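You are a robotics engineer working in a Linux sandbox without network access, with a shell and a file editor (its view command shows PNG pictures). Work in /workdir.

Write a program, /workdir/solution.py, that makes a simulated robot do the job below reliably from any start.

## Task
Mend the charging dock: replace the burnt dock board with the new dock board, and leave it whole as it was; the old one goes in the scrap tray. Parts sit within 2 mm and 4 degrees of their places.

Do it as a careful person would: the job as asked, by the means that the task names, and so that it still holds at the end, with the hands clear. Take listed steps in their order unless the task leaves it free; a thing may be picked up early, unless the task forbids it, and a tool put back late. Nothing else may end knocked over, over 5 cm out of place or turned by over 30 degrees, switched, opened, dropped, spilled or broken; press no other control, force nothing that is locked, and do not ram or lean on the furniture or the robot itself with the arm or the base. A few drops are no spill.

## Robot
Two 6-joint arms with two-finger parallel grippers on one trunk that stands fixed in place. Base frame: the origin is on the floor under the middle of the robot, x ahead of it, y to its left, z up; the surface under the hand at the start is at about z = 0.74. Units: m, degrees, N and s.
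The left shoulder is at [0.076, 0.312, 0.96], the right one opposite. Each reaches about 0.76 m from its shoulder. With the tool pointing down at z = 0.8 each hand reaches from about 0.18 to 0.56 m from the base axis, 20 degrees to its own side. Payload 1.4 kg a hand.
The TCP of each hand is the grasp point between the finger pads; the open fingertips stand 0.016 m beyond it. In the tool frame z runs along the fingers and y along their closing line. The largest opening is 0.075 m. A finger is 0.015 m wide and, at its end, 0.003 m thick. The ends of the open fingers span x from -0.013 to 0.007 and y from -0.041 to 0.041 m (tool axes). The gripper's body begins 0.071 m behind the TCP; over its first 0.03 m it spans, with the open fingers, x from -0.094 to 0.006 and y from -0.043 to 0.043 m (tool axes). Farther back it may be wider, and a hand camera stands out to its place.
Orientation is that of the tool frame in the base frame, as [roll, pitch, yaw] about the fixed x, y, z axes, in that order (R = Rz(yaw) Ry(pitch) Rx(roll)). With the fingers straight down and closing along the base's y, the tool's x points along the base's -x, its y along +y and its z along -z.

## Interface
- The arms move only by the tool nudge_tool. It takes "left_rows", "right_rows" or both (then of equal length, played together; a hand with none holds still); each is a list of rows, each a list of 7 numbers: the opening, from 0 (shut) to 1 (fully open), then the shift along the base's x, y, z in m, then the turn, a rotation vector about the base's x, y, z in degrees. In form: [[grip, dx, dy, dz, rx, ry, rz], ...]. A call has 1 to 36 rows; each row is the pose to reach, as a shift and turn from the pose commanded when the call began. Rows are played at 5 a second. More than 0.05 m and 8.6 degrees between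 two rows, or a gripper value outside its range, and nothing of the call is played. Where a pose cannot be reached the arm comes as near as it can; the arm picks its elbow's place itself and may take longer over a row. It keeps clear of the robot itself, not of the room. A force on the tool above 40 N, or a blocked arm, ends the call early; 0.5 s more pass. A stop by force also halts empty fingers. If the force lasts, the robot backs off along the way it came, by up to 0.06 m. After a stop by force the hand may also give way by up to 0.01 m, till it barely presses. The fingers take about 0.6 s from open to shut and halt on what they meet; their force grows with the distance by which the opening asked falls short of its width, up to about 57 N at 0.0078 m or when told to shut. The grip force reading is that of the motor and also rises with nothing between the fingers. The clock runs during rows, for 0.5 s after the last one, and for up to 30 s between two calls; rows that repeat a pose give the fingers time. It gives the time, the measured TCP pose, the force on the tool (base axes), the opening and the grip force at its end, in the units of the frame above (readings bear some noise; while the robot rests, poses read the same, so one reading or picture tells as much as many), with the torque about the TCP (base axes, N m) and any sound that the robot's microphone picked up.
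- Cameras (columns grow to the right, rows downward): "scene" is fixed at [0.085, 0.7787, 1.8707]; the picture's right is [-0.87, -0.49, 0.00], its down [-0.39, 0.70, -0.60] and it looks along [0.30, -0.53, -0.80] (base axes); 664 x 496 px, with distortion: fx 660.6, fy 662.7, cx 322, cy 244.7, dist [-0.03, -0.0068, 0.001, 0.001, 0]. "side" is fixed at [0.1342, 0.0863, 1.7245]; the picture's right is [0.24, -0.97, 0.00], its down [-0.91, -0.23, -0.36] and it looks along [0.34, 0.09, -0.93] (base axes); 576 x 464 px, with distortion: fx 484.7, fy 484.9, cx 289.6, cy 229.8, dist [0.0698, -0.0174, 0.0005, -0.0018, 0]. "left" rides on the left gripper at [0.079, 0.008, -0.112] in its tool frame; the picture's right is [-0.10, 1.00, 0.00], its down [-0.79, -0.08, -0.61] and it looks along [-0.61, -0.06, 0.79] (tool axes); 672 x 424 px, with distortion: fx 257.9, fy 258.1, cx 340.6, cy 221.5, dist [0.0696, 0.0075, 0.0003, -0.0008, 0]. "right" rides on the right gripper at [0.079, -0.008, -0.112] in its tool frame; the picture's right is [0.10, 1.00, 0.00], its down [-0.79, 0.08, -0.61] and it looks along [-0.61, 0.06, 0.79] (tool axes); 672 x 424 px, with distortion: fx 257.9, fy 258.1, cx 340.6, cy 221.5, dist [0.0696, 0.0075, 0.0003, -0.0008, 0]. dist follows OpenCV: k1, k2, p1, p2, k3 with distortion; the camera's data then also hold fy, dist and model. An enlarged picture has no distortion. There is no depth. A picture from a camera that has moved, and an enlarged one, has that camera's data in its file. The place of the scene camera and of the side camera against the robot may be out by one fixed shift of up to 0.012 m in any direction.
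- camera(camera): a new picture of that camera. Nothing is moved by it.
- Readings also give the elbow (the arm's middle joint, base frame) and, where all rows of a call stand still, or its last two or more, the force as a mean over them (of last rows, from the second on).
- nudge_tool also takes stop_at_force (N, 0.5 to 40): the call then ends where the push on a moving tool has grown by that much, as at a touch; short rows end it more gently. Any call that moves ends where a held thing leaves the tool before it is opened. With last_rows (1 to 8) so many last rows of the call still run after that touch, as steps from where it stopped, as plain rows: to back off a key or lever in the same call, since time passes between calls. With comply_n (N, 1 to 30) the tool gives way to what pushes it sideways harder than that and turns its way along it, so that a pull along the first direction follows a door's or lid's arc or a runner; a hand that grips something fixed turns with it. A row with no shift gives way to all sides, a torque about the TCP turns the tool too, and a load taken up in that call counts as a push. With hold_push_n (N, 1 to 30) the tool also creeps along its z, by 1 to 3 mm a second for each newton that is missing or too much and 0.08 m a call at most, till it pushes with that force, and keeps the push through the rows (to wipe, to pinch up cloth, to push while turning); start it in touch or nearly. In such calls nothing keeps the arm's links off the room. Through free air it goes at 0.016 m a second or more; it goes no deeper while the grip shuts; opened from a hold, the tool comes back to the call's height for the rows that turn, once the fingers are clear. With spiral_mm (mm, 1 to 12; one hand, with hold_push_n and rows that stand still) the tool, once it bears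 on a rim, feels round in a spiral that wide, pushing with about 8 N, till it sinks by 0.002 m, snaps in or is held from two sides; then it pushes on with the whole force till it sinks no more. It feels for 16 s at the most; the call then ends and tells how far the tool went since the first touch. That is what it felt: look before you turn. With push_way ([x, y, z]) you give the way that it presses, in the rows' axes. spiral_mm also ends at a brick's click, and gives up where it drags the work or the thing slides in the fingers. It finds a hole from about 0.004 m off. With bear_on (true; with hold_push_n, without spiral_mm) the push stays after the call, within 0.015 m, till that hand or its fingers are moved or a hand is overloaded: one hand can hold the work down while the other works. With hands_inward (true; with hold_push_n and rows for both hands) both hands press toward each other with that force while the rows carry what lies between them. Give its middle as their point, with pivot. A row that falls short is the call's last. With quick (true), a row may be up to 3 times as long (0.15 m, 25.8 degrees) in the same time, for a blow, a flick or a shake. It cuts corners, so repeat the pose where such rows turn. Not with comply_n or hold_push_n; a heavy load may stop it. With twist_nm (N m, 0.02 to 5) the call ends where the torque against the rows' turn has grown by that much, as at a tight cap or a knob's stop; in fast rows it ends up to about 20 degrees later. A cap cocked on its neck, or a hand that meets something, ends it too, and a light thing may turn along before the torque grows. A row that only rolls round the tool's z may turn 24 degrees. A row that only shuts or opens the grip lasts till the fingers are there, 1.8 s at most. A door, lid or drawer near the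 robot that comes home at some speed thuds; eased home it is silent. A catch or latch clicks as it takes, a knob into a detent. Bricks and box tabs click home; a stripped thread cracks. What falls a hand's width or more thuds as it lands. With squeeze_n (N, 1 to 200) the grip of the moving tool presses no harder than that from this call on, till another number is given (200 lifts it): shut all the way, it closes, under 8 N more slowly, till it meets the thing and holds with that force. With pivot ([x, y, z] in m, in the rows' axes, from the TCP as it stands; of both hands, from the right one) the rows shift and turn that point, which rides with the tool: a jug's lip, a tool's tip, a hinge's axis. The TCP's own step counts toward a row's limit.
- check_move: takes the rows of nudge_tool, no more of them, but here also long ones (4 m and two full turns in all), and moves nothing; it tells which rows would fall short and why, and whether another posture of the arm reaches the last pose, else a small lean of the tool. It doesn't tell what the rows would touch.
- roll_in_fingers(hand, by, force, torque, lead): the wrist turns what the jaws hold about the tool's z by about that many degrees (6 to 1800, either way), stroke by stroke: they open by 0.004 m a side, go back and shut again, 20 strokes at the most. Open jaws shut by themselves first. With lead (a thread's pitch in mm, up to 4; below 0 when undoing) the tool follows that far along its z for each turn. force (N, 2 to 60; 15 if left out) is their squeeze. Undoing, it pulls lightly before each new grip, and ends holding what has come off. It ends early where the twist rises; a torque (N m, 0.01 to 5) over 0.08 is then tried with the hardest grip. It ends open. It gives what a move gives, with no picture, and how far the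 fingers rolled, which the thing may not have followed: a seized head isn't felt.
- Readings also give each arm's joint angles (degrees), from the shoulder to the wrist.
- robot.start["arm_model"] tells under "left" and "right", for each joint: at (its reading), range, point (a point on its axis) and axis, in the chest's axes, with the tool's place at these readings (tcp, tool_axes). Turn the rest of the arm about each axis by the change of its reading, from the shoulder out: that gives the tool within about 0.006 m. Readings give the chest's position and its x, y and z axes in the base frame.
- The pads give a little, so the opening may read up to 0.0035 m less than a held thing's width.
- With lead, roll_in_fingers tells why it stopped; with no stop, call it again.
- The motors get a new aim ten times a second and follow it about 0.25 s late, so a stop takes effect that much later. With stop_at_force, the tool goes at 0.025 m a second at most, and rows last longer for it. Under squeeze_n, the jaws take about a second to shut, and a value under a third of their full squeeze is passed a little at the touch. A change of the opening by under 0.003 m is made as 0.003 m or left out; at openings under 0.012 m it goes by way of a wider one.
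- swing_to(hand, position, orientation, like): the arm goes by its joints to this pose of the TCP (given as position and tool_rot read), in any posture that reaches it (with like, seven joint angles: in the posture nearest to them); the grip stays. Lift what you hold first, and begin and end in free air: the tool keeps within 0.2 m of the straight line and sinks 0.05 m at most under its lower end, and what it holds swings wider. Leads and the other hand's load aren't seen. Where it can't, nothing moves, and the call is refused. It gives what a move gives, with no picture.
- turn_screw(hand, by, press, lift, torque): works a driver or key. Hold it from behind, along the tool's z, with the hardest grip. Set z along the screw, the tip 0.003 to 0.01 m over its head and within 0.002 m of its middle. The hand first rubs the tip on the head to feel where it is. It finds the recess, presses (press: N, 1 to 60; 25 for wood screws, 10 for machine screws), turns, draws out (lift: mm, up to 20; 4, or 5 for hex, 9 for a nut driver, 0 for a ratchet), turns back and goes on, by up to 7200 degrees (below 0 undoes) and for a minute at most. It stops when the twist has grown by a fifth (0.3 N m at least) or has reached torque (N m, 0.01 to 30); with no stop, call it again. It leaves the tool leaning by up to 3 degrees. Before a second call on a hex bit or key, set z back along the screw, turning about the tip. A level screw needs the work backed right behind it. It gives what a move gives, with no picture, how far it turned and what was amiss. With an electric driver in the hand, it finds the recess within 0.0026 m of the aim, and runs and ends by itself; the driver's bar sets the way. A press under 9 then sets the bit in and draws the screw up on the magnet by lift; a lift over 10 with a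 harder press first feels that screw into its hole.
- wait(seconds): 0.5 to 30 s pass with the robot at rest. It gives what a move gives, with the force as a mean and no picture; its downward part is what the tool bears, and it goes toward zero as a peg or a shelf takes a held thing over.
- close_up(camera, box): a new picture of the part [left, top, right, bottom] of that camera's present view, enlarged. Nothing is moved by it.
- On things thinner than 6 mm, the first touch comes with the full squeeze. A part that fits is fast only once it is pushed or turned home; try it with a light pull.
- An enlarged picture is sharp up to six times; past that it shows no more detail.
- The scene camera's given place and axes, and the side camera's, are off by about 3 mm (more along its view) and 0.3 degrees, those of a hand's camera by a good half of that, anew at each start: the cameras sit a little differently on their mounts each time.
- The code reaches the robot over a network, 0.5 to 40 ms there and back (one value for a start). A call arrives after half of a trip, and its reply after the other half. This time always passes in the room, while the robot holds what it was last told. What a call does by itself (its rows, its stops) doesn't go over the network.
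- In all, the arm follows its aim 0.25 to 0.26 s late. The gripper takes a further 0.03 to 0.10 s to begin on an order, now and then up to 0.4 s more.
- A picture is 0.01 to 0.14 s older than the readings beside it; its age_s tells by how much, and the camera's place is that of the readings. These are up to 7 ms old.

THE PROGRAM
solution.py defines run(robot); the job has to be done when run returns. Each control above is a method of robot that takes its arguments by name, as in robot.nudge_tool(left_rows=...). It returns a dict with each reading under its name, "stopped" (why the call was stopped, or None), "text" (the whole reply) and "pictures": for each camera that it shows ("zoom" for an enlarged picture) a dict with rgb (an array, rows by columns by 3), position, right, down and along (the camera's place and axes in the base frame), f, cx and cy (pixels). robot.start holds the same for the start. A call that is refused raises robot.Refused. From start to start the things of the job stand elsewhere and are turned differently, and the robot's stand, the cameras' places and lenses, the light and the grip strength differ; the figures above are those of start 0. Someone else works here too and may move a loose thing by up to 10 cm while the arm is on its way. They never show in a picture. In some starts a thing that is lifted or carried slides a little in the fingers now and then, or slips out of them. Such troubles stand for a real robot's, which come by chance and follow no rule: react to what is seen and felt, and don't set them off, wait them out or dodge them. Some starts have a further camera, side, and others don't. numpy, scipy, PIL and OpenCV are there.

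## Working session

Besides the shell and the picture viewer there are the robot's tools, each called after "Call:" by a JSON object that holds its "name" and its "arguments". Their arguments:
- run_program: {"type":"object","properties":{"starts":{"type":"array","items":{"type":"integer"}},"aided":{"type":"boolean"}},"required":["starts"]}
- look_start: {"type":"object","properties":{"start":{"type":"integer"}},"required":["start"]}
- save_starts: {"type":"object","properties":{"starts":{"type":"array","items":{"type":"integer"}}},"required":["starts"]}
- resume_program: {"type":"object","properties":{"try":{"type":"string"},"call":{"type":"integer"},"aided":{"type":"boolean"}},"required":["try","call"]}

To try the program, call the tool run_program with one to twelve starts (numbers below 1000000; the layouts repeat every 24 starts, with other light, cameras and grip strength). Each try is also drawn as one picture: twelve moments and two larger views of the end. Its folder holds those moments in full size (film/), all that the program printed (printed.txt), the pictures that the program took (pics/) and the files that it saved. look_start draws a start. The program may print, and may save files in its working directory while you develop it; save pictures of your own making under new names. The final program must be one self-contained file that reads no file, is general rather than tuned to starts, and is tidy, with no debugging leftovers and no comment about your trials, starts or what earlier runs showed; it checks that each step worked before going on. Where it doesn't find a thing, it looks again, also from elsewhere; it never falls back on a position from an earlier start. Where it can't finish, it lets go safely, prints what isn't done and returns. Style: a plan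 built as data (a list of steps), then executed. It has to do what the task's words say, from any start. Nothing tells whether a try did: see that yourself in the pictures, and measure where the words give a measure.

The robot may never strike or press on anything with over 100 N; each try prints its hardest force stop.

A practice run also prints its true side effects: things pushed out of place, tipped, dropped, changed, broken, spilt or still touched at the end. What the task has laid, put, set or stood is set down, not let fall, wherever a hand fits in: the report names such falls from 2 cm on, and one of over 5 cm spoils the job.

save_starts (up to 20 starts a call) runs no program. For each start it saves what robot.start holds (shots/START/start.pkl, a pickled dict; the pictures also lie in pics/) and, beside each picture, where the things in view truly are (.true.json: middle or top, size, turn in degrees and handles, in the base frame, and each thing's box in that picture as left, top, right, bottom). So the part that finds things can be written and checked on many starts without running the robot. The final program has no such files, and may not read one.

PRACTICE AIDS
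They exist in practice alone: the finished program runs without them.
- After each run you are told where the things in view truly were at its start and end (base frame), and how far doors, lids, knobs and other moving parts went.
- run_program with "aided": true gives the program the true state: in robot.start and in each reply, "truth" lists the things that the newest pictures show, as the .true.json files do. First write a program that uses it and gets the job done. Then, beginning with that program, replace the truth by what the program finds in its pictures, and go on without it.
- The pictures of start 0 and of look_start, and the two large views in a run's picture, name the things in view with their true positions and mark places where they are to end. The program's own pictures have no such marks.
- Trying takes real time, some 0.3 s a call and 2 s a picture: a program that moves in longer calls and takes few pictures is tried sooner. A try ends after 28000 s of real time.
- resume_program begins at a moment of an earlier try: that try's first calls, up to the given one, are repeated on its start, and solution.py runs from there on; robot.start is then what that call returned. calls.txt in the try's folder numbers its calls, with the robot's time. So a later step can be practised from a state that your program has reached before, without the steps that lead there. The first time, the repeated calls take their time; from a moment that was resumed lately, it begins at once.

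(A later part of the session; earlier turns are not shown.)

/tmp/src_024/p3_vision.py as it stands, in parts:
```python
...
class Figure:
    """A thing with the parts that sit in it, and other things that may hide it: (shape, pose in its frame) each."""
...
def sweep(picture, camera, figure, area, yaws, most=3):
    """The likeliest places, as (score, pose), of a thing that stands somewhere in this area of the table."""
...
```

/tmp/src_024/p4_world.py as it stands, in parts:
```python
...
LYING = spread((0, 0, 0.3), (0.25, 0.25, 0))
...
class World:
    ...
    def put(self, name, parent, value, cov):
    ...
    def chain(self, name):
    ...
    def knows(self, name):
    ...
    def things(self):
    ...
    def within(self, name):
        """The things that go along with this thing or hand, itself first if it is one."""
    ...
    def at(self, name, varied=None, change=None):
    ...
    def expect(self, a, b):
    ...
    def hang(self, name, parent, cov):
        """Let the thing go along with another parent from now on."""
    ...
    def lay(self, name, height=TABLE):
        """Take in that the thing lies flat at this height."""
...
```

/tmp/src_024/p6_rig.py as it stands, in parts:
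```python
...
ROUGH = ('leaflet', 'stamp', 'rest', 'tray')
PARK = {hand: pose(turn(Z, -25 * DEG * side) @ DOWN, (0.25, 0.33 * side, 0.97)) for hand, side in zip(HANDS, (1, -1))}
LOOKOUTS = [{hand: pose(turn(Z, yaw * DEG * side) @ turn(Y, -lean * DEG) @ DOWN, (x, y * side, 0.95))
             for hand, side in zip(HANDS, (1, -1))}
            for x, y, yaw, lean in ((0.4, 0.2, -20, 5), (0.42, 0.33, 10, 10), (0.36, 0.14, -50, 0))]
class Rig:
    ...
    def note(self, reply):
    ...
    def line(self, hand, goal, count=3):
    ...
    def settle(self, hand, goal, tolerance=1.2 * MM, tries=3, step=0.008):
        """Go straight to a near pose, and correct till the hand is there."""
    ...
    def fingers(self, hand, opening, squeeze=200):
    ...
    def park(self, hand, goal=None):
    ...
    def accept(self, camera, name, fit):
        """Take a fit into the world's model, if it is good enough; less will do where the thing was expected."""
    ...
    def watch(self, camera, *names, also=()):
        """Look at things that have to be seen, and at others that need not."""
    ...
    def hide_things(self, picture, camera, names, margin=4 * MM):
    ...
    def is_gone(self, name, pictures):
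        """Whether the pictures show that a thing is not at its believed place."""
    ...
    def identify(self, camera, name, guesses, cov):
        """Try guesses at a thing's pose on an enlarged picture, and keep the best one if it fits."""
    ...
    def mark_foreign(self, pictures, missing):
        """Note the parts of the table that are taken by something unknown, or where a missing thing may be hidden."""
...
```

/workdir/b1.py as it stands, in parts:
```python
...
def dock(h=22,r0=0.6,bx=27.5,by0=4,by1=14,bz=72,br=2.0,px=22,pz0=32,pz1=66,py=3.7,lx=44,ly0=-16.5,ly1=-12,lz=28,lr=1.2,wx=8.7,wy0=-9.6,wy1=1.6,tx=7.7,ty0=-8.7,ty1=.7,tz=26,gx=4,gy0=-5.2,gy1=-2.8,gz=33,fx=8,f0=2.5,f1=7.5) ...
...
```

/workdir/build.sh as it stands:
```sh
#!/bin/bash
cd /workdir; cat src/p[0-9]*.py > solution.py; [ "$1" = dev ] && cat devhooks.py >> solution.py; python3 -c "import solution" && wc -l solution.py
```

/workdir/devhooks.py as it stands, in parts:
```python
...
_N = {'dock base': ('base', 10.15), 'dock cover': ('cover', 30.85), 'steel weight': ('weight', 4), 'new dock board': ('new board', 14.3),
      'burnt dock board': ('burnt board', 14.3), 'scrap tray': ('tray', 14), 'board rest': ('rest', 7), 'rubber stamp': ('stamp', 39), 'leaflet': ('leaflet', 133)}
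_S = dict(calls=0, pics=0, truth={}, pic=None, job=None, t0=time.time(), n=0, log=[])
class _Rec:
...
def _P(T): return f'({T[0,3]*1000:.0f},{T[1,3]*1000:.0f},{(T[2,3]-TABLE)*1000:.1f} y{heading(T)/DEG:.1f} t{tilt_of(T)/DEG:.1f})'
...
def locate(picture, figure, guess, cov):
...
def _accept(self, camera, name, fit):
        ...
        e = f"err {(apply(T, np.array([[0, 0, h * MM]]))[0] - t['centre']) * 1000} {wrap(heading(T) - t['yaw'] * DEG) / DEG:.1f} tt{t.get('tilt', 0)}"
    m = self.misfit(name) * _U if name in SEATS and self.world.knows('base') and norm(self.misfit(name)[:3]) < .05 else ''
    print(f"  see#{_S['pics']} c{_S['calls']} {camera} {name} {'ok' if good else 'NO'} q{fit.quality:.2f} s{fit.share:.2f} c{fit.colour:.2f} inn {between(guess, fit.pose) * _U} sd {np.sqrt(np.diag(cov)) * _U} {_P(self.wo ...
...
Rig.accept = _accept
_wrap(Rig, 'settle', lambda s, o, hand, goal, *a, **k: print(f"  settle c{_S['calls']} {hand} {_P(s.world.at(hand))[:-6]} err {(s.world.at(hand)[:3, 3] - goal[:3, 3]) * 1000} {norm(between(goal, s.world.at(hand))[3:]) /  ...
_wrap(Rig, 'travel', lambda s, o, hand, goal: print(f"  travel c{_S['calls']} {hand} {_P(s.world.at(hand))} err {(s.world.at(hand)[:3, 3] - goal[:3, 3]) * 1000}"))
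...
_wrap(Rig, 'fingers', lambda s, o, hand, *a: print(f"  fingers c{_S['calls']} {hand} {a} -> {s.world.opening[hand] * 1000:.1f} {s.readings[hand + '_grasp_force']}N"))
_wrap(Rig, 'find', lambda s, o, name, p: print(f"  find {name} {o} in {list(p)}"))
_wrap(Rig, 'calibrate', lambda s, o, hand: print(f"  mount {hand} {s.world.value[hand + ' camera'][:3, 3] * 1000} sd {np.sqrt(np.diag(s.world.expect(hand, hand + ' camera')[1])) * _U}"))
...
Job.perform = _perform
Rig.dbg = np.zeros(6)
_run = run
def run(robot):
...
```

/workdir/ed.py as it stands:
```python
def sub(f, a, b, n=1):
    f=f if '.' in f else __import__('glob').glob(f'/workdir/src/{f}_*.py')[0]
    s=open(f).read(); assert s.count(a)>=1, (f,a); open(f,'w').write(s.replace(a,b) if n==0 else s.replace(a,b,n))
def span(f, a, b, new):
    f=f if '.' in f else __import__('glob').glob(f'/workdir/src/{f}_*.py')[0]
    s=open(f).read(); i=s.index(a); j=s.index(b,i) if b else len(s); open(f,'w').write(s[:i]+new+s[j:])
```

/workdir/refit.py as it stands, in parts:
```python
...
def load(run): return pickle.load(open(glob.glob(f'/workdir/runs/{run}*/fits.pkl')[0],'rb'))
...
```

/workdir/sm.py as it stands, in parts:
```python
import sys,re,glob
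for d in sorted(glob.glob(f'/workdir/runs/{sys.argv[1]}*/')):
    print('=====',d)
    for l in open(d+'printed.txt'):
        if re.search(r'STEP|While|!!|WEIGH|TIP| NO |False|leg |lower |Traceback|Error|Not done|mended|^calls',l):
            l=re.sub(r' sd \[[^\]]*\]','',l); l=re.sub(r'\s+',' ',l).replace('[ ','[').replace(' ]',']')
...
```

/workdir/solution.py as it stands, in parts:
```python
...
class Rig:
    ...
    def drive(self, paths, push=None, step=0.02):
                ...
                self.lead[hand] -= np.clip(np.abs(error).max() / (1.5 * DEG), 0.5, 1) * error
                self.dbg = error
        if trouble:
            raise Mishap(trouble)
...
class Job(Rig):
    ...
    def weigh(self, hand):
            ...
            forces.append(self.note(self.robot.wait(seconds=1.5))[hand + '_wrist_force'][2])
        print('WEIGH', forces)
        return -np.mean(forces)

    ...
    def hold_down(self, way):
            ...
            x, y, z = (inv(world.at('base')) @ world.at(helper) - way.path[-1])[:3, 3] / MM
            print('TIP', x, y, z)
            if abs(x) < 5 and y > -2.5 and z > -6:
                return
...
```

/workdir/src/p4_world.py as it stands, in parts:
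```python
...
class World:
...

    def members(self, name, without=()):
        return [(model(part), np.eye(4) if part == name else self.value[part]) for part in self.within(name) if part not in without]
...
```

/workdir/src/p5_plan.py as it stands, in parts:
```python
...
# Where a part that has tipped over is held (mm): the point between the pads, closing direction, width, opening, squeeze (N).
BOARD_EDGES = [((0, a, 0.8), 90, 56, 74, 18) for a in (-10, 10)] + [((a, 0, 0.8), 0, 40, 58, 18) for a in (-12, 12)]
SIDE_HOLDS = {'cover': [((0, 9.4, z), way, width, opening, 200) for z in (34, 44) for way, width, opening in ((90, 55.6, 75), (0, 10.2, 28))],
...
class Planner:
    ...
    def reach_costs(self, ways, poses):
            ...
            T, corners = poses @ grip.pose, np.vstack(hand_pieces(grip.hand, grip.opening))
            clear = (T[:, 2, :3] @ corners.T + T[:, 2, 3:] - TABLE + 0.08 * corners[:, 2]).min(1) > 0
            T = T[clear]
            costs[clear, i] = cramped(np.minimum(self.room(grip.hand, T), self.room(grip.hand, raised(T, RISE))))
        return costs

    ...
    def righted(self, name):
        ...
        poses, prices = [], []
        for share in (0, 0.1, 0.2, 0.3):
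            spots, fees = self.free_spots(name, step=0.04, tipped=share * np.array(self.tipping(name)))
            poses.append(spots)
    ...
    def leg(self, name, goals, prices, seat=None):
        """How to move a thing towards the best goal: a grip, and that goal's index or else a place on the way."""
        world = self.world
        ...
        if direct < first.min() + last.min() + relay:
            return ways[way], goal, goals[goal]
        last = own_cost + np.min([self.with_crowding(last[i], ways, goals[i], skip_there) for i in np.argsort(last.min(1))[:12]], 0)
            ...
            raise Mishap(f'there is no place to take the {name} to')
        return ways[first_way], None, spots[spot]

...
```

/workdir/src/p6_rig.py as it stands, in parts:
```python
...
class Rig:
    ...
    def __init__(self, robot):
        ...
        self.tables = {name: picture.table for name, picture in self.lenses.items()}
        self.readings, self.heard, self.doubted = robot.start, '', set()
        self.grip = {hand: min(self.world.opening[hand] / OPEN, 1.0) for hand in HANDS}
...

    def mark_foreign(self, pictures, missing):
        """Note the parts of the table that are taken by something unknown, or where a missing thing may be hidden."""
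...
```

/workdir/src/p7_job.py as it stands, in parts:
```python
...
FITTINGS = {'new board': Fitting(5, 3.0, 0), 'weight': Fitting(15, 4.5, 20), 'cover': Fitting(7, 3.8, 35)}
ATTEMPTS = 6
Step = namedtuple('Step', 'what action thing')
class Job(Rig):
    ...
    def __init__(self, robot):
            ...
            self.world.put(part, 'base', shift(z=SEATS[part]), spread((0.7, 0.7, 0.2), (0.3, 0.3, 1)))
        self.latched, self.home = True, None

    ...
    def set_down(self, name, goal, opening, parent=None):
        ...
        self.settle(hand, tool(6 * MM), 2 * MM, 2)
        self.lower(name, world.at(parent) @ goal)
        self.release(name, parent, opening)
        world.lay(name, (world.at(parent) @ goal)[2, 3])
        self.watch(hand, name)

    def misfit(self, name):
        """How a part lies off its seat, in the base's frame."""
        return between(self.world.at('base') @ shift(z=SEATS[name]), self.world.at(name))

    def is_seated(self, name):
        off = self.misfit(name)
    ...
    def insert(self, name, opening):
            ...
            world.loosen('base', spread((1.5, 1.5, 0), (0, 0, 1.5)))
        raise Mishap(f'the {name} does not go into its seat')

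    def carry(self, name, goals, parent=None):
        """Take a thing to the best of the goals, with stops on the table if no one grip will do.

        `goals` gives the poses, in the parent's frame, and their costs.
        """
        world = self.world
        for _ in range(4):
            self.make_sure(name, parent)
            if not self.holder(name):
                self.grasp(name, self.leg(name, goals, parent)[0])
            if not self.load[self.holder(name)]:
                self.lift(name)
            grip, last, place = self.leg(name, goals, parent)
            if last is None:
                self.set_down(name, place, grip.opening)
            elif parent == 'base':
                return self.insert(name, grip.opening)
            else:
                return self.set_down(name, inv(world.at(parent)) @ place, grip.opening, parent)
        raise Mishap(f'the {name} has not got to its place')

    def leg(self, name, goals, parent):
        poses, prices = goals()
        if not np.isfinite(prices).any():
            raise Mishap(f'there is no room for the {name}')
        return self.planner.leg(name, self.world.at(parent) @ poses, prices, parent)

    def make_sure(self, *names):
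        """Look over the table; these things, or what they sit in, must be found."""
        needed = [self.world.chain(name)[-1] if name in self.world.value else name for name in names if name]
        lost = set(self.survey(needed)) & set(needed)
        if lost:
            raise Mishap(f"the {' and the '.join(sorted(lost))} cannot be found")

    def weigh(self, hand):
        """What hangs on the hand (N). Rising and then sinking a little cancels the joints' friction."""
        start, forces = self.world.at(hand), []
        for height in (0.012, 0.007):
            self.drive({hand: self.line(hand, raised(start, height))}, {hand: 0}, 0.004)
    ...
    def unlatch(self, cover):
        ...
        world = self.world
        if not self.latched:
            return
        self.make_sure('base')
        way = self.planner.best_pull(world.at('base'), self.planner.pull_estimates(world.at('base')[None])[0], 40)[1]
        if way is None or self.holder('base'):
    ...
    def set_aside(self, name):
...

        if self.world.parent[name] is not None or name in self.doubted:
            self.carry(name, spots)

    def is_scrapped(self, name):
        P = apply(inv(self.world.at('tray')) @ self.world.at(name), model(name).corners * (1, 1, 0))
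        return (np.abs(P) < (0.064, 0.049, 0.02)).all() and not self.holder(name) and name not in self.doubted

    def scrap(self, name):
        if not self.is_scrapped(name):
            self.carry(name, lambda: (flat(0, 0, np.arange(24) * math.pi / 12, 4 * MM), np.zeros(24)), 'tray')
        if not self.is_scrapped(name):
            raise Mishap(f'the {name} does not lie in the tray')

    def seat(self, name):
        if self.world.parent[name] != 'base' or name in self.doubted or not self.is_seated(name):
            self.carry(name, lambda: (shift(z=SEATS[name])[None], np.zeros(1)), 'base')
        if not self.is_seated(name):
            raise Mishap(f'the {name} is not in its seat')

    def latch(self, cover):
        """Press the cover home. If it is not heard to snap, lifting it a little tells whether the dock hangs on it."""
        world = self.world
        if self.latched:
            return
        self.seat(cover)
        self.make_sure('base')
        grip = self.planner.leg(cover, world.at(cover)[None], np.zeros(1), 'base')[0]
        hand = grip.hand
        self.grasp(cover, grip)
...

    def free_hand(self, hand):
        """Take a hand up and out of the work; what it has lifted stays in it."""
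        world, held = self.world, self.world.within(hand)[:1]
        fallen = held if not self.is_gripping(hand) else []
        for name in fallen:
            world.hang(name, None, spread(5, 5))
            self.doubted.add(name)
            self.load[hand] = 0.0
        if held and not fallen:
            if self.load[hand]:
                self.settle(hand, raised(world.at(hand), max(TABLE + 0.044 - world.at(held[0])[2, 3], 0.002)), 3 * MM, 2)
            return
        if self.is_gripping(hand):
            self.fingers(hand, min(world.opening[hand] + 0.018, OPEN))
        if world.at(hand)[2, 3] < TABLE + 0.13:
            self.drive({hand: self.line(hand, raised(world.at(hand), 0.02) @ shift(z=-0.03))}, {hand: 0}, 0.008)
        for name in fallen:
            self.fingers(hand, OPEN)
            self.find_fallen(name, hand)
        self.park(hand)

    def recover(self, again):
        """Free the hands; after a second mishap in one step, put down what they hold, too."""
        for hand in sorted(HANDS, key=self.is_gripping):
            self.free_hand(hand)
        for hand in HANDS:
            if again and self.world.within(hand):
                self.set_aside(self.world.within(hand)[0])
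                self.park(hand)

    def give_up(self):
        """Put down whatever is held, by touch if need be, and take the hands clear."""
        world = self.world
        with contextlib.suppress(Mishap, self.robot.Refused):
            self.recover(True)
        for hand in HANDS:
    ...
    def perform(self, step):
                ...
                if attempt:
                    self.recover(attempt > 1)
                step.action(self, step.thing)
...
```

```bash
cd /workdir && cat > /tmp/e5.py <<'EOF'
import sys; sys.path.insert(0,'/workdir')
from ed import *
sub('p5', "for a in (-10, 10)] + [((a, 0, 0.8), 0, 40, 58, 18) for a in (-12, 12)]", "for a in (-12, 12)] + [((a, 0, 0.8), 0, 40, 58, 18) for a in (-17, 17)]")
sub('p5', '''        for share in (0, 0.1, 0.2, 0.3):
''', '''        for share in np.linspace(0.05, 0.3 if name == 'cover' else 0.4, 4):
''')
sub('p5', '''            clear = (T[:, 2, :3] @ corners.T + T[:, 2, 3:] - TABLE + 0.08 * corners[:, 2]).min(1) > 0
            T = T[clear]
            costs[clear, i] = cramped(np.minimum(self.room(grip.hand, T), self.room(grip.hand, raised(T, RISE))))
''', '''            clear = (T[:, 2, :3] @ corners.T + T[:, 2, 3:] - TABLE + 0.12 * corners[:, 2]).min(1) > 0
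            T = T[clear]
            lean = np.maximum(np.arccos(np.clip(-T[:, 2, 2], -1, 1)) / DEG - 46, 0)
            costs[clear, i] = 0.3 * lean + cramped(np.minimum(self.room(grip.hand, T), self.room(grip.hand, raised(T, RISE))))
''')
EOF
python3 /tmp/e5.py && python3 t24.py 0 && python3 t24.py 1
```

```text
[172, 384]
2 leaf 0.92 (0.73,0.10,-81) [0.727, 0.097, 0.873] -83.0
cover (-106, 0) (0.30,0.22,-40)  | l w56 lean 34->49 (0.30,0.24,180) tilt 23 1s
cover (-106, 0) (0.40,0.15,-60)  | l w56 lean 4->4 (0.34,0.18,0) tilt 106 | l w56 lean 46->46 (0.30,0.19,180) tilt 14 3s
cover (-106, 0) (0.31,-0.02,150)  | r w56 lean 46->46 (0.30,-0.13,30) tilt 14 1s
cover (124, 0) (0.30,-0.13,110)  | r w56 lean 28->59 (0.30,-0.14,180) tilt 37 1s
cover (124, 0) (0.40,-0.13,-110)  | r w56 lean 52->45 (0.34,-0.13,180) tilt 27 1s
cover (124, 0) (0.38,-0.21,-130)  | r w56 lean 52->45 (0.34,-0.17,180) tilt 27 1s
cover (0, 120) (0.32,-0.18,180)  | r w10 lean 24->60 (0.33,-0.17,-30) tilt 36 2s
cover (0, 120) (0.32,-0.18,90)  | r w10 lean 48->46 (0.34,-0.17,60) tilt 26 1s
cover (0, 120) (0.29,-0.16,-130)  | l w10 lean 42->42 (0.30,-0.16,-60) tilt 36 1s
new board (117, 0) (0.35,0.20,-50)  | l w56 lean 51->33 (0.34,0.19,0) tilt 33 1s
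new board (117, 0) (0.53,0.14,120)  | l w56 lean 9->9 (0.38,0.18,150) tilt 117 | l w56 lean 21->49 (0.38,0.19,120) tilt 47 4s
new board (117, 0) (0.38,0.25,-10)  | l w56 lean 33->51 (0.34,0.23,30) tilt 33 1s
new board (-129, 0) (0.40,0.09,150)  | r w56 lean 39->38 (0.30,-0.09,30) tilt 52 2s
new board (-129, 0) (0.44,0.14,-50)  | l w56 lean 27->50 (0.38,0.19,-60) tilt 52 2s
new board (-129, 0) (0.31,0.28,-80)  | l w56 lean 33->44 (0.34,0.27,-150) tilt 52 2s
new board (0, 130) (0.32,0.18,-90)  | l w40 lean 46->47 (0.34,0.19,-90) tilt 37 1s
new board (0, 130) (0.52,0.14,20)  | l w40 lean 34->44 (0.34,0.19,-90) tilt 52 1s
new board (0, 130) (0.40,0.12,50)  | l w40 lean 34->44 (0.34,0.19,-90) tilt 52 2s
7 leaf 0.85 (0.86,0.16,-90) None None
cover (-106, 0) (0.47,0.00,160)  | r w56 lean 46->46 (0.38,-0.09,-120) tilt 14 1s
cover (-106, 0) (0.39,0.28,-150)  | l w56 lean 4->4 (0.35,0.33,30) tilt 106 | l w56 lean 46->46 (0.34,0.31,180) tilt 14 3s
cover (-106, 0) (0.35,-0.08,150)  | r w56 lean 46->46 (0.34,-0.09,-150) tilt 14 1s
cover (124, 0) (0.30,0.20,-170)  | l w56 lean 52->45 (0.26,0.23,180) tilt 27 1s
cover (124, 0) (0.28,0.01,130)  | l w56 lean 34->53 (0.38,-0.09,-30) tilt 37 2s
cover (124, 0) (0.29,-0.22,140)  | l w56 lean 52->45 (0.26,-0.09,-60) tilt 27 1s
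cover (0, 120) (0.43,-0.08,-50)  | r w10 lean 36->48 (0.38,-0.10,90) tilt 36 3s
cover (0, 120) (0.41,0.20,-120)  | l w10 lean 42->42 (0.38,0.26,60) tilt 36 1s
cover (0, 120) (0.50,-0.01,140) no hand can get at the cover 0s
new board (117, 0) (0.43,-0.20,120)  | r w56 lean 3->3 (0.41,-0.21,60) tilt 117 | r w56 lean 21->49 (0.42,-0.21,60) tilt 47 5s
new board (117, 0) (0.44,0.17,-20)  | l w56 lean 33->37 (0.34,0.23,-30) tilt 47 3s
new board (117, 0) (0.48,0.13,-10)  | r w56 lean 51->33 (0.38,-0.05,60) tilt 33 3s
new board (-129, 0) (0.33,0.22,-80)  | l w56 lean 27->50 (0.34,0.23,-150) tilt 52 2s
new board (-129, 0) (0.47,-0.14,-70)  | r w56 lean 3->3 (0.42,-0.14,-30) tilt 129 | l w56 lean 45->32 (0.38,-0.13,150) tilt 52 6s
new board (-129, 0) (0.30,-0.15,160)  | r w56 lean 39->38 (0.30,-0.17,30) tilt 52 2s
new board (0, 130) (0.42,0.22,-150)  | l w40 lean 22->56 (0.38,0.23,-60) tilt 52 3s
new board (0, 130) (0.38,-0.20,90)  | r w40 lean 46->47 (0.38,-0.21,-60) tilt 37 2s
new board (0, 130) (0.54,0.00,60)  | r w40 lean 52->41 (0.42,-0.09,-30) tilt 37 3s
[172, 384]
2 leaf 0.92 (0.73,0.10,-81) [0.727, 0.097, 0.873] -83.0
cover (-106, 0) (0.32,-0.08,10)  | l w56 lean 40->43 (0.26,-0.13,120) tilt 23 1s
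cover (-106, 0) (0.30,-0.01,180)  | r w56 lean 46->46 (0.30,-0.13,30) tilt 14 1s
cover (-106, 0) (0.39,0.22,160)  | l w56 lean 4->4 (0.33,0.27,150) tilt 106 | l w56 lean 46->46 (0.30,0.27,150) tilt 14 4s
cover (124, 0) (0.31,0.26,-150)  | l w56 lean 52->45 (0.30,0.27,0) tilt 27 1s
cover (124, 0) (0.35,-0.18,40)  | r w56 lean 22->65 (0.34,-0.18,180) tilt 37 1s
cover (124, 0) (0.34,-0.16,-90)  | l w56 lean 22->65 (0.34,-0.16,0) tilt 37 1s
cover (0, 120) (0.38,0.21,-30) no hand can get at the cover 0s
cover (0, 120) (0.28,0.28,-170)  | l w10 lean 36->48 (0.30,0.28,-60) tilt 36 1s
cover (0, 120) (0.34,-0.13,-20)  | r w10 lean 30->54 (0.33,-0.13,-30) tilt 36 2s
new board (117, 0) (0.32,-0.07,-20)  | r w56 lean 51->33 (0.30,-0.09,-120) tilt 33 1s
new board (117, 0) (0.39,0.22,-130)  | l w56 lean 51->33 (0.34,0.23,0) tilt 33 1s
new board (117, 0) (0.55,-0.06,-80)  | r w56 lean 33->37 (0.38,-0.13,60) tilt 47 1s
new board (-129, 0) (0.43,-0.10,110)  | l w56 lean 39->38 (0.38,-0.13,-120) tilt 52 1s
new board (-129, 0) (0.42,0.21,160)  | l w56 lean 33->44 (0.38,0.19,-60) tilt 52 3s
new board (-129, 0) (0.35,-0.10,-70)  | r w56 lean 9->9 (0.35,-0.09,-60) tilt 129 | l w56 lean 3->3 (0.35,-0.09,90) tilt 129 | r w56 lean 39->38 (0.30,-0.09,30) tilt 52 8s
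new board (0, 130) (0.38,-0.06,-70)  | l w40 lean 34->44 (0.26,-0.13,-150) tilt 52 2s
new board (0, 130) (0.30,0.16,-30)  | l w40 lean 10->10 (0.30,0.19,-90) tilt 130 | l w40 lean 46->47 (0.30,0.19,-90) tilt 37 3s
new board (0, 130) (0.42,0.12,40)  | l w40 lean 34->44 (0.34,0.19,-90) tilt 52 2s
7 leaf 0.85 (0.86,0.16,-90) None None
cover (-106, 0) (0.42,-0.16,130)  | r w56 lean 46->46 (0.38,-0.17,30) tilt 14 1s
cover (-106, 0) (0.40,-0.20,100)  | r w56 lean 46->46 (0.38,-0.21,-150) tilt 14 1s
cover (-106, 0) (0.32,0.26,170)  | r w56 lean 46->46 (0.26,-0.05,60) tilt 14 1s
cover (124, 0) (0.47,0.04,150)  | l w56 lean 40->47 (0.38,-0.09,-30) tilt 37 2s
cover (124, 0) (0.38,0.23,-60)  | l w56 lean 52->45 (0.34,0.27,0) tilt 27 1s
cover (124, 0) (0.38,-0.03,-120)  | l w56 lean 52->45 (0.38,-0.09,-30) tilt 27 1s
cover (0, 120) (0.38,0.21,150)  | l w10 lean 12->12 (0.36,0.25,-90) tilt 120 | l w10 lean 48->46 (0.38,0.27,60) tilt 26 3s
cover (0, 120) (0.38,-0.06,100)  | r w10 lean 48->46 (0.38,-0.05,0) tilt 26 1s
cover (0, 120) (0.44,-0.05,-40)  | r w10 lean 48->46 (0.38,-0.05,0) tilt 26 1s
new board (117, 0) (0.40,0.17,-160)  | l w56 lean 51->33 (0.34,0.23,0) tilt 33 1s
new board (117, 0) (0.46,-0.17,160)  | r w56 lean 9->9 (0.42,-0.16,30) tilt 117 | r w56 lean 33->37 (0.38,-0.17,-150) tilt 47 5s
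new board (117, 0) (0.48,-0.09,160)  | l w56 lean 39->45 (0.42,-0.09,60) tilt 33 1s
new board (-129, 0) (0.43,-0.16,-70)  | r w56 lean 3->3 (0.42,-0.16,-150) tilt 129 | r w56 lean 27->50 (0.42,-0.17,-120) tilt 52 5s
new board (-129, 0) (0.38,-0.02,-50)  | l w56 lean 39->38 (0.38,-0.05,-60) tilt 52 3s
new board (-129, 0) (0.40,0.28,-50)  | l w56 lean 33->44 (0.38,0.27,-150) tilt 52 2s
new board (0, 130) (0.32,-0.14,-60)  | r w40 lean 46->47 (0.34,-0.13,90) tilt 37 1s
new board (0, 130) (0.38,-0.04,30)  | l w40 lean 46->47 (0.38,-0.05,-120) tilt 37 1s
new board (0, 130) (0.46,-0.04,130)  | r w40 lean 34->44 (0.42,-0.09,-30) tilt 52 3s
```

```bash
cd /workdir && grep -c "def side_grips" src/p5* && grep -n "def identify\|def find\|def likely" src/p6* src/p7*; python3 - <<'EOF'
import pickle,glob
import numpy as np
np.set_printoptions(precision=2,suppress=True)
for f in sorted(glob.glob('/workdir/shots/*/start.pkl'),key=lambda s:int(s.split('/')[-2])):
    st=pickle.load(open(f,'rb')); print(f.split('/')[-2],[(k,np.round(v['position'],2).tolist()) for k,v in st['pictures'].items() if k in('scene','side')])
EOF
```

```text
1
src/p6_rig.py:216:    def identify(self, camera, name, guesses, cov):
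src/p6_rig.py:233:    def find(self, name, pictures):
src/p7_job.py:340:    def find_fallen(self, name, hand):
0 [('scene', [0.08, 0.78, 1.87]), ('side', [0.13, 0.09, 1.72])]
1 [('scene', [0.67, 0.69, 1.33]), ('side', [0.14, -0.09, 2.0])]
2 [('scene', [0.52, 0.45, 1.54]), ('side', [0.07, -0.21, 1.98])]
3 [('scene', [0.23, 0.72, 1.35]), ('side', [0.37, 0.09, 1.69])]
4 [('scene', [0.56, 0.63, 1.61]), ('side', [-0.09, 0.99, 1.57])]
5 [('scene', [0.14, -0.28, 1.59]), ('side', [0.6, 0.24, 1.75])]
6 [('scene', [0.03, 0.99, 1.49]), ('side', [0.1, 0.1, 2.03])]
7 [('scene', [0.24, 0.66, 1.4]), ('side', [0.33, -0.06, 1.7])]
8 [('scene', [0.79, 0.38, 1.55]), ('side', [0.2, 0.02, 2.01])]
9 [('scene', [0.02, 0.63, 1.41]), ('side', [0.22, -0.11, 1.68])]
10 [('scene', [0.54, 0.53, 1.53]), ('side', [0.24, -0.06, 1.69])]
11 [('scene', [0.72, -0.41, 1.55]), ('side', [0.11, -0.31, 1.98])]
12 [('scene', [0.18, 0.72, 1.39]), ('side', [0.04, -0.17, 2.05])]
13 [('scene', [0.33, 1.03, 1.72]), ('side', [0.0, 0.12, 2.05])]
14 [('scene', [0.23, 0.53, 1.51]), ('side', [0.05, -0.03, 2.02])]
15 [('scene', [0.31, -0.46, 1.57]), ('side', [0.14, 0.33, 1.98])]
16 [('scene', [0.51, 0.48, 1.45]), ('side', [0.3, -0.06, 1.69])]
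17 [('scene', [0.41, 0.8, 1.38]), ('side', [0.19, 0.03, 1.76])]
18 [('scene', [0.26, 0.55, 1.48]), ('side', [0.2, 0.19, 2.01])]
19 [('scene', [0.26, 0.69, 1.35]), ('side', [0.53, -0.13, 1.75])]
20 [('scene', [0.32, 0.51, 1.57]), ('side', [0.5, -0.09, 1.71])]
21 [('scene', [0.4, 0.4, 1.55]), ('side', [0.67, -0.54, 1.99])]
22 [('scene', [0.28, 1.09, 1.65]), ('side', [0.27, 0.15, 1.79])]
23 [('scene', [0.07, 1.09, 1.5]), ('side', [0.41, -0.02, 1.77])]
100 [('scene', [0.55, 0.68, 1.56]), ('side', [0.24, 0.08, 1.76])]
101 [('scene', [0.1, 0.71, 1.89]), ('side', [0.66, 0.34, 1.71])]
102 [('scene', [-0.06, 0.93, 1.51]), ('side', [0.31, -0.03, 1.72])]
103 [('scene', [0.06, 0.55, 1.37]), ('side', [0.38, -0.0, 1.72])]
104 [('scene', [0.06, 0.86, 1.5]), ('side', [0.36, -0.28, 1.64])]
105 [('scene', [0.01, 1.01, 1.54]), ('side', [0.4, -0.16, 1.69])]
106 [('scene', [0.56, 0.57, 1.5]), ('side', [0.29, -0.1, 1.7])]
107 [('scene', [0.82, 0.23, 1.57]), ('side', [0.17, 0.15, 1.66])]
108 [('scene', [0.82, 0.65, 1.35]), ('side', [0.09, -0.28, 2.03])]
109 [('scene', [0.35, 0.7, 1.56]), ('side', [0.18, 0.11, 1.74])]
110 [('scene', [0.45, 0.67, 1.89]), ('side', [0.26, 0.04, 1.72])]
111 [('scene', [0.61, 0.84, 1.69]), ('side', [0.25, -0.08, 1.7])]
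112 [('scene', [0.53, 0.97, 2.02]), ('side', [0.13, -0.17, 2.01])]
113 [('scene', [0.38, 0.78, 1.41]), ('side', [0.11, 0.43, 2.05])]
114 [('scene', [0.26, 0.68, 1.31]), ('side', [0.33, 0.12, 1.69])]
115 [('scene', [0.56, -0.5, 1.59]), ('side', [0.03, 0.24, 2.02])]
116 [('scene', [0.64, 0.49, 1.56]), ('side', [0.22, -0.14, 1.65])]
117 [('scene', [0.22, 0.5, 1.87]), ('side', [0.27, -0.12, 1.71])]
118 [('scene', [0.83, 0.74, 1.45]), ('side', [0.29, 0.31, 1.77])]
119 [('scene', [0.69, 1.12, 1.52]), ('side', [0.25, 0.06, 1.76])]
```

```bash
cd /workdir && cat > /tmp/e6.py <<'EOF'
import sys; sys.path.insert(0,'/workdir')
from ed import *
span('p6', '''    def identify(self''', '''    def mark_foreign''', '''    def likely_places(self, name, pictures):
        """Where the colours of the wide pictures fit a thing, the likeliest first: a camera and poses for each place."""
        world, area, yaws = self.world, BENCH, np.arange(16) * math.pi / 8
        if name == 'leaflet':
            area, yaws = ((0.65, 1.0), BENCH[1]), np.radians(np.arange(-120, -59, 10))
        astray = name in SEATS and world.knows(name)
        grounds = {'rest', 'tray'} if 'board' in name else set()
        others = set(world.things()) - set(world.within(name)) - grounds - self.doubted - set(world.within('base') * astray)
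        found, places = [], []
        for camera, picture in pictures.items():
            picture = self.hide_things(picture, camera, others)
            for tipped in ((0, 0),) + TIPPED.get(name, ()) * astray:
                lying = attitude(name, tipped)
                figure = Figure([(shape, lying @ T) for shape, T in world.members(name)])
                found += [(score - 0.1 * (camera in HANDS), camera, T, lying)
                          for score, T in sweep(picture, world.at(camera + ' camera'), figure, area, yaws)]
        turns = flat(0, 0, np.radians([0] if name in ROUGH else np.arange(0, 360, 45 if grounds else 180)), 3 * MM * bool(grounds))
        for score, camera, T, lying in sorted(found, key=lambda item: -item[0]):
            poses = list(T @ (turns if tilt_of(lying) == 0 else turns[::2]) @ lying)
            same = [place for place in places if place[0] == camera and norm(place[1][0][:3, 3] - poses[0][:3, 3]) < 0.045]
            if score > 0.42:
                same[0][1].extend(poses) if same else places.append((camera, poses))
        return places[:4]

    def askew(self, name, near, count=24):
        """Poses round a place in which a part rests aslant on what is there."""
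        world, shape, random = self.world, model(name), np.random.default_rng(0)
        poses = near @ twist(random.normal(size=(8 * count, 6)) @ np.sqrt(spread((9, 9, 0), (14, 11, 14))))
        poses[:, 2, 3] += TABLE - apply(poses, shape.hull)[..., 2].min(1)
        for _ in range(16):
            P = apply(poses, shape.cloud)
            for other in set(world.things()) - set(world.within(name)):
                sunk = model(other).distance(apply(inv(world.at(other)), P), MM).min(1) < -0.5 * MM
                poses[sunk, 2, 3] += 2 * MM
        return list(poses[np.argsort(apply(poses, shape.cloud)[..., 2].mean(1))[:2 * count:2]])

    def examine(self, camera, name, guesses):
        """Try guesses at a thing's pose on an enlarged picture: the best one's merit, pose, covariance and fit."""
        world, before, best = self.world, copy.deepcopy(self.world), (0, None, None, None)
        corners = np.vstack([apply(T, Figure(world.members(name)).corners) for T in guesses])
        picture = self.picture(camera, apply(inv(world.at(camera + ' camera')), grown(corners, 15 * MM)))
        cov = spread((9, 9, 4), (8, 8, 10)) if name in SEATS else LYING + spread((10, 10, 0), (0, 0, 10))
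        for T in guesses:
            world.put(name, None, T, cov)
            fit = locate(picture, world.figure(name), *world.expect(camera + ' camera', name))
            kept = 0.03 * math.cos(heading(T) - heading(before.at(name))) if before.knows(name) else 0
            if fit.colour > 0.4 and fit.share > 0.15 and (fit.colour > 0.55 if name in ROUGH else fit.quality > 0.42):
                best = max(best, (fit.quality + 0.5 * fit.colour + kept, T, cov, fit), key=lambda item: item[0])
        world.P, world.value, world.parent = before.P, before.value, before.parent
        return best

    def find(self, name, pictures, bar=0.0):
        """Search the wide pictures for a thing, and make sure of it in enlarged ones. A part may have fallen on something."""
        world, best = self.world, (bar, None)
        for camera, guesses in self.likely_places(name, pictures):
            if name in SEATS and world.knows(name):
                P = apply(guesses[0], model(name).cloud)
                under = [other for other in set(world.things()) - set(world.within(name))
                         if model(other).distance(apply(inv(world.at(other)), P)).min() < 4 * MM]
                if 'base' in under:
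                    guesses = guesses + [world.at('base') @ flat(0, 0, yaw, SEATS[name]) for yaw in (0, math.pi)]
                if under:
                    guesses = guesses + self.askew(name, flat(*guesses[0][:2, 3], heading(world.at(name))))
            best = max(best, (*self.examine(camera, name, guesses), camera), key=lambda item: item[0])
            if best[1] is not None and (name in ROUGH or best[0] > 1.05):
                break
        if best[1] is None:
            return False
        _, T, cov, fit, camera = best
        world.put(name, None, T, cov)
        self.accept(camera, name, fit)
        if name in SEATS and world.knows('base') and norm(world.misfit(name)[:2]) < 0.03 and tilt_of(world.at(name)) < 50 * DEG:
            world.hang(name, 'base', spread(0, 0))
        return True

    def survey(self, needed=()):
        """Check where the loose things lie, and search for those that are missing; from elsewhere, too, if they are needed."""
        world = self.world
        pictures = {camera: self.picture(camera) for camera in world.cameras if camera not in HANDS}
        loose = [name for name in DRAWINGS if world.parent.get(name) is None
                 or name in self.doubted and world.parent[name] in ('base', 'tray') and not self.latched]
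        missing = [name for name in loose if name in self.doubted or not world.knows(name) or self.is_gone(name, pictures)]
        self.doubted.update(missing)
        missing = [name for name in missing if not self.find(name, pictures, 0.95 * (name in SEATS))]
        for lookout, bar in zip([None, PARK] + LOOKOUTS, (0.95, 0.9, 0.9, 0.8, 0)):
            if not set(missing) & set(needed):
                break
            for hand in HANDS:
                if lookout and not world.within(hand):
                    self.park(hand, lookout[hand])
            pictures = {camera: self.picture(camera) for camera in (world.cameras if lookout else HANDS)} | ({} if lookout else pictures)
            missing = [name for name in missing if not self.find(name, pictures, bar * (name in SEATS))]
        self.doubted -= set(missing) - set(needed)
        self.mark_foreign(pictures, [name for name in missing if world.knows(name)])
        return missing

''')
sub('p6', '''self.readings, self.heard, self.doubted = robot.start, '', set()''', '''self.readings, self.heard, self.doubted, self.latched = robot.start, '', set(), True''')
sub('p4', '''    def members(self''', '''    def misfit(self, name):
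        """How a part lies off its seat, in the base's frame."""
        return between(self.at('base') @ shift(z=SEATS[name]), self.at(name))

    def members(self''')
span('p7', '''    def misfit(self''', '''    def is_seated''', '')
sub('p7', 'self.misfit(', 'self.world.misfit(', 0)
sub('p7', '''                off = self.world.misfit(name)
                if check''', '''                off = world.misfit(name)
                if check''')
sub('p7', 'RISE - self.world.misfit(name)[2]', 'RISE - world.misfit(name)[2]')
sub('p7', '''        self.latched, self.home = True, None''', '''        self.home, self.seated = None, set()''')
sub('p7', '''ATTEMPTS = 6''', '''ATTEMPTS = 10''')
sub('p7', '''        self.lower(name, world.at(parent) @ goal)
        self.release(name, parent, opening)
        world.lay(name, (world.at(parent) @ goal)[2, 3])
        self.watch(hand, name)
''', '''        self.lower(name, world.at(parent) @ goal)
        self.release(name, parent, opening)
        if tilt_of(goal) > DEG:
            self.doubted.add(name)
            self.park(hand)
        else:
            world.lay(name, (world.at(parent) @ goal)[2, 3])
            self.watch(hand, name)
''')
sub('p7', '''        raise Mishap(f'the {name} does not go into its seat')''', '''        self.seated.clear()
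        raise Mishap(f'the {name} does not go into its seat')''')
span('p7', '''    def carry(self''', '''    def weigh(self''', '''    def carry(self, name, goals, parent=None):
        """Take a thing to the best of the goals, with stops on the table to right it, or if no one grip will do.

        `goals` gives the poses, in the parent's frame, and their costs.
        """
        world = self.world
        for _ in range(6):
            self.make_sure(name, parent)
            if not self.holder(name):
                self.grasp(name, self.leg(name, goals, parent)[0])
            if not self.load[self.holder(name)]:
                self.lift(name)
            grip, last, place = self.leg(name, goals, parent)
            if not last:
                self.set_down(name, place, grip.opening)
            elif parent == 'base':
                return self.insert(name, grip.opening)
            else:
                return self.set_down(name, inv(world.at(parent)) @ place, grip.opening, parent)
        raise Mishap(f'the {name} has not got to its place')

    def leg(self, name, goals, parent):
        """The grip for the next leg of a thing's way, whether that is the last one, and where it ends."""
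        tipped = any(self.planner.tipping(name))
        (poses, prices), parent = (self.planner.righted(name), None) if tipped else (goals(), parent)
        if not np.isfinite(prices).any():
            raise Mishap(f'there is no room for the {name}')
        grip, last, place = self.planner.leg(name, self.world.at(parent) @ poses, prices, parent)
        return grip, last and not tipped, place

    def make_sure(self, *names):
        """Look over the table; these things, and what they sit in, must be found."""
        needed = {thing for name in names if name for thing in (self.world.chain(name) if name in self.world.value else [name])}
        lost = set(self.survey(needed)) & needed
        if lost:
            raise Mishap(f"the {' and the '.join(sorted(lost))} cannot be found")

''')
sub('p5', '''        """How to move a thing towards the best goal: a grip, and that goal's index or else a place on the way."""''',
 '''        """How to move a thing towards the best goal: a grip, whether it gets there, and the goal or a place on the way."""''')
sub('p5', 'return ways[way], goal, goals[goal]', 'return ways[way], True, goals[goal]', 0)
sub('p5', 'return ways[first_way], None, spots[spot]', 'return ways[first_way], False, spots[spot]')
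sub('p7', '''        if self.world.parent[name] is not None or name in self.doubted:
            self.carry(name, spots)
''', '''        self.carry(name, spots)
''')
span('p7', '''    def is_scrapped(self''', '''    def latch(self''', '''    def is_scrapped(self, name):
        P = apply(inv(self.world.at('tray')) @ self.world.at(name), model(name).hull)
        return (np.abs(P[:, :2]) < (0.064, 0.049)).all() and not self.holder(name)

    def scrap(self, name):
        self.make_sure(name, 'tray')
        if not self.is_scrapped(name):
            self.carry(name, lambda: (flat(0, 0, np.arange(24) * math.pi / 12, 4 * MM), np.zeros(24)), 'tray')
        if not self.is_scrapped(name):
            raise Mishap(f'the {name} does not lie in the tray')

    def seat(self, name):
        """Put a part into its seat. If there is doubt about those under it, the stack is built anew."""
        stack = list(FITTINGS)
        for part in stack[:stack.index(name) + 1]:
            if part not in self.seated:
                for upper in stack[:stack.index(part):-1]:
                    if self.world.parent[upper]:
                        self.set_aside(upper)
                self.carry(part, lambda: (shift(z=SEATS[part])[None], np.zeros(1)), 'base')
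                if not self.is_seated(part):
                    raise Mishap(f'the {part} is not in its seat')
                self.seated.add(part)

''')
sub('p7', '''        if not self.latched:
            self.lift(cover)
''', '''        if not self.latched:
            self.seated.clear()
            self.lift(cover)
''')
span('p7', '''    def find_fallen(self''', '''    def give_up''', '''    def free_hand(self, hand):
        """Take a hand up and out of the work; what it has lifted stays in it."""
        world = self.world
        for name in world.within(hand)[:1]:
            self.seated.discard(name)
            if self.is_gripping(hand):
                if self.load[hand]:
                    self.settle(hand, raised(world.at(hand), max(TABLE + 0.044 - world.at(name)[2, 3], 0.002)), 3 * MM, 2)
                return
            world.hang(name, None, spread(5, 5))
            self.doubted.add(name)
            self.load[hand] = 0.0
        if self.is_gripping(hand):
            self.fingers(hand, min(world.opening[hand] + 0.018, OPEN))
        if world.at(hand)[2, 3] < TABLE + 0.13:
            self.drive({hand: self.line(hand, raised(world.at(hand), 0.02) @ shift(z=-0.03))}, {hand: 0}, 0.008)
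        self.park(hand)

    def is_in_the_way(self, name):
        world = self.world
        return (name in SEATS and world.parent[name] is None and world.knows('base') and not self.is_scrapped(name)
                and model('base').distance(apply(inv(world.at('base')) @ world.at(name), model(name).cloud)).min() < 0.03)

    def recover(self, again):
        """Free the hands. After more mishaps in one step, also put aside what they hold and what lies close to the dock."""
        self.note(self.robot.wait(seconds=1))
        for hand in sorted(HANDS, key=self.is_gripping):
            self.free_hand(hand)
        if again:
            for name in sorted(self.world.things(), key=lambda thing: not self.holder(thing)):
                if self.holder(name) or self.is_in_the_way(name):
                    self.set_aside(name)
                    self.withdraw(None)

''')
sub('p7', 'self.recover(attempt > 1)', 'self.recover(attempt % 3 == 0)')
sub('devhooks.py', 'm = self.misfit(name) * _U if name in SEATS and self.world.knows(\'base\') and norm(self.misfit(name)[:3]) < .05', 'm = self.world.misfit(name) * _U if name in SEATS and self.world.knows(\'base\') and norm(self.world.misfit(name)[:3]) < .05')
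sub('devhooks.py', "lambda s, o, name, p: print(f\"  find {name} {o} in {list(p)}\"))", "lambda s, o, name, p, bar: print(f\"  find {name} {o} in {list(p)} bar {bar} t{time.time() - _S['t0']:.0f}\"))\n_wrap(Rig, 'examine', lambda s, o, camera, name, g: print(f\"  examine #{_S['pics']} {camera} {name} n{len(g)} at {_P(g[0])} merit {o[0]:.2f}\", *([f'q{o[3].quality:.2f} s{o[3].share:.2f} c{o[3].colour:.2f}', _P(s.world.at(camera + ' camera') @ o[3].pose)] if o[0] else [])))")
EOF
python3 /tmp/e6.py && ./build.sh && grep -n "" sm.py
```

```text
2009 solution.py
1:import sys,re,glob
2:for d in sorted(glob.glob(f'/workdir/runs/{sys.argv[1]}*/')):
3:    print('=====',d)
4:    for l in open(d+'printed.txt'):
5:        if re.search(r'STEP|While|!!|WEIGH|TIP| NO |False|leg |lower |Traceback|Error|Not done|mended|^calls',l):
6:            l=re.sub(r' sd \[[^\]]*\]','',l); l=re.sub(r'\s+',' ',l).replace('[ ','[').replace(' ]',']')
7:            if len(sys.argv)>2 and re.search(r'STEP|leg |lower ',l): continue
8:            print(l[:170])
```

```bash
cd /workdir && cat > /tmp/e7.py <<'EOF'
import sys; sys.path.insert(0,'/workdir')
from ed import *
sub('p7', '''        return (name in SEATS and world.parent[name] is None and world.knows('base') and not self.is_scrapped(name)
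''', '''        return (name in FITTINGS and world.parent[name] is None and world.knows('base')
''')
sub('p7', '''            self.free_hand(hand)
        if again:
''', '''            self.free_hand(hand)
        self.make_sure(*self.doubted)
        if again:
''')
sub('p7', '''            print('TIP', x, y, z)
''', '')
sub('p7', '''        print('WEIGH', forces)
''', '')
sub('p6', '''                self.dbg = error
''', '')
sub('devhooks.py', " e{s.dbg / DEG}", "")
sub('devhooks.py', "Rig.dbg = np.zeros(6)\n", "")
EOF
python3 /tmp/e7.py && cat > inject.py <<'EOF'

# ================= practice only: let things fall out of the fingers, and keep what the search saw
_I = dict(rng=None, n=0, step=0, dump=0, grip=0)
_init = Job.__init__
def _init2(self, robot):
    _S['job'] = self; _I['rng'] = np.random.default_rng(int(abs(robot.start['left_position'][0]) * 1e4) + SEED); _init(self, robot)
Job.__init__ = _init2
_get = _Rec.__getattr__
def _get2(s, n):
    f = _get(s, n)
    if n != 'nudge_tool': return f
    def g(**k):
        job, rng = _S['job'], _I['rng']
        for hand in HANDS:
            rows, held = k.get(hand + '_rows'), job.world.within(hand)
            if rows and held and job.load[hand] and len(k) == 1 and len(rows) > 1 and _I['step'] < PER_STEP:
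                name, w = held[0], job.world
                over = name != 'base' and norm(w.at(name)[:2, 3] - w.at('base')[:2, 3]) < 0.04
                high = w.at(name)[2, 3] - TABLE - (SEATS[name] if over else 0)
                if high > 0.015 and rng.random() < (P_OVER if over else P_ELSE) * WHICH.get(name, 1):
                    i = rng.integers(1, min(len(rows), 9) if over else len(rows)); rows = [list(r) for r in rows[:i + 2]]
                    rows += [list(rows[-1]) for _ in range(4)]
                    for r in rows[i:]: r[0] = min(1, (w.opening[hand] + 0.016) / OPEN)
                    f(**{hand + '_rows': rows}); out = f(**{hand + '_rows': [[0.0] * 7] * 4}); _I['step'] += 1; _I['n'] += 1
                    print('DROP', _I['n'], name, 'over' if over else 'away', f'row {i} high {high * 1000:.0f}')
                    return dict(out, stopped='injected drop')
        return f(**k)
    return g
_Rec.__getattr__ = _get2
_perf2 = Job.perform
def _perform2(self, step):
    _I['step'] = 0; return _perf2(self, step)
Job.perform = _perform2
_find = Rig.find
def _find2(self, name, pictures, bar):
    w = self.world
    if name in SEATS and w.knows(name) and not set(pictures) & set(HANDS):
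        r, data = self.robot.r, {}
        for cam in pictures:
            out = r.camera(camera=cam); data[cam] = [out['pictures'][cam]]
            t = [t for t in out.get('truth') or [] if _N.get(t['name'], [0])[0] == name]
            c = np.array(t[0]['centre']) if t else w.at(name)[:3, 3]
            uv = self.lenses[cam].project(apply(inv(w.at(cam + ' camera')), grown(c[None], 0.001) * 0 + c + 0.095 * AROUND)); size = self.lenses[cam].size
            half = size * min(0.5, 0.5 * (np.ptp(uv, axis=0) / size).max()); mid = np.clip((uv.min(0) + uv.max(0)) / 2, half, size - half)
            data[cam] += [r.close_up(camera=cam, box=np.r_[mid - half, mid + half].tolist())['pictures']['zoom'], t]
            if t: print('  TRUTH', cam, name, np.array(t[0]['centre']) * 1000, t[0]['yaw'], t[0].get('tilt', 0))
        _I['dump'] += 1
        pickle.dump(dict(name=name, data=data, P=w.P, value=w.value, parent=w.parent, joints=w.joints, opening=w.opening, doubted=self.doubted, start=r.start), open(f"case{_I['dump']:02d}.pkl", 'wb'))
    return _find(self, name, pictures, bar)
Rig.find = _find2
EOF
cat > build.sh <<'EOF'
#!/bin/bash
cd /workdir; cat src/p[0-9]*.py > solution.py; [ -n "$1" ] && cat devhooks.py >> solution.py
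[ "$1" = drop ] && cat inject.py >> solution.py; [ -n "$2" ] && echo "$2" >> solution.py; python3 -c "import solution" && wc -l solution.py
EOF
sed -i "s/STEP|While|/STEP|DROP|TRUTH|examine|While|/" sm.py
./build.sh drop "SEED, PER_STEP, P_OVER, P_ELSE, WHICH = 0, 2, 0.45, 0.12, {'base': 0.7}"
```

```text
2125 solution.py
```

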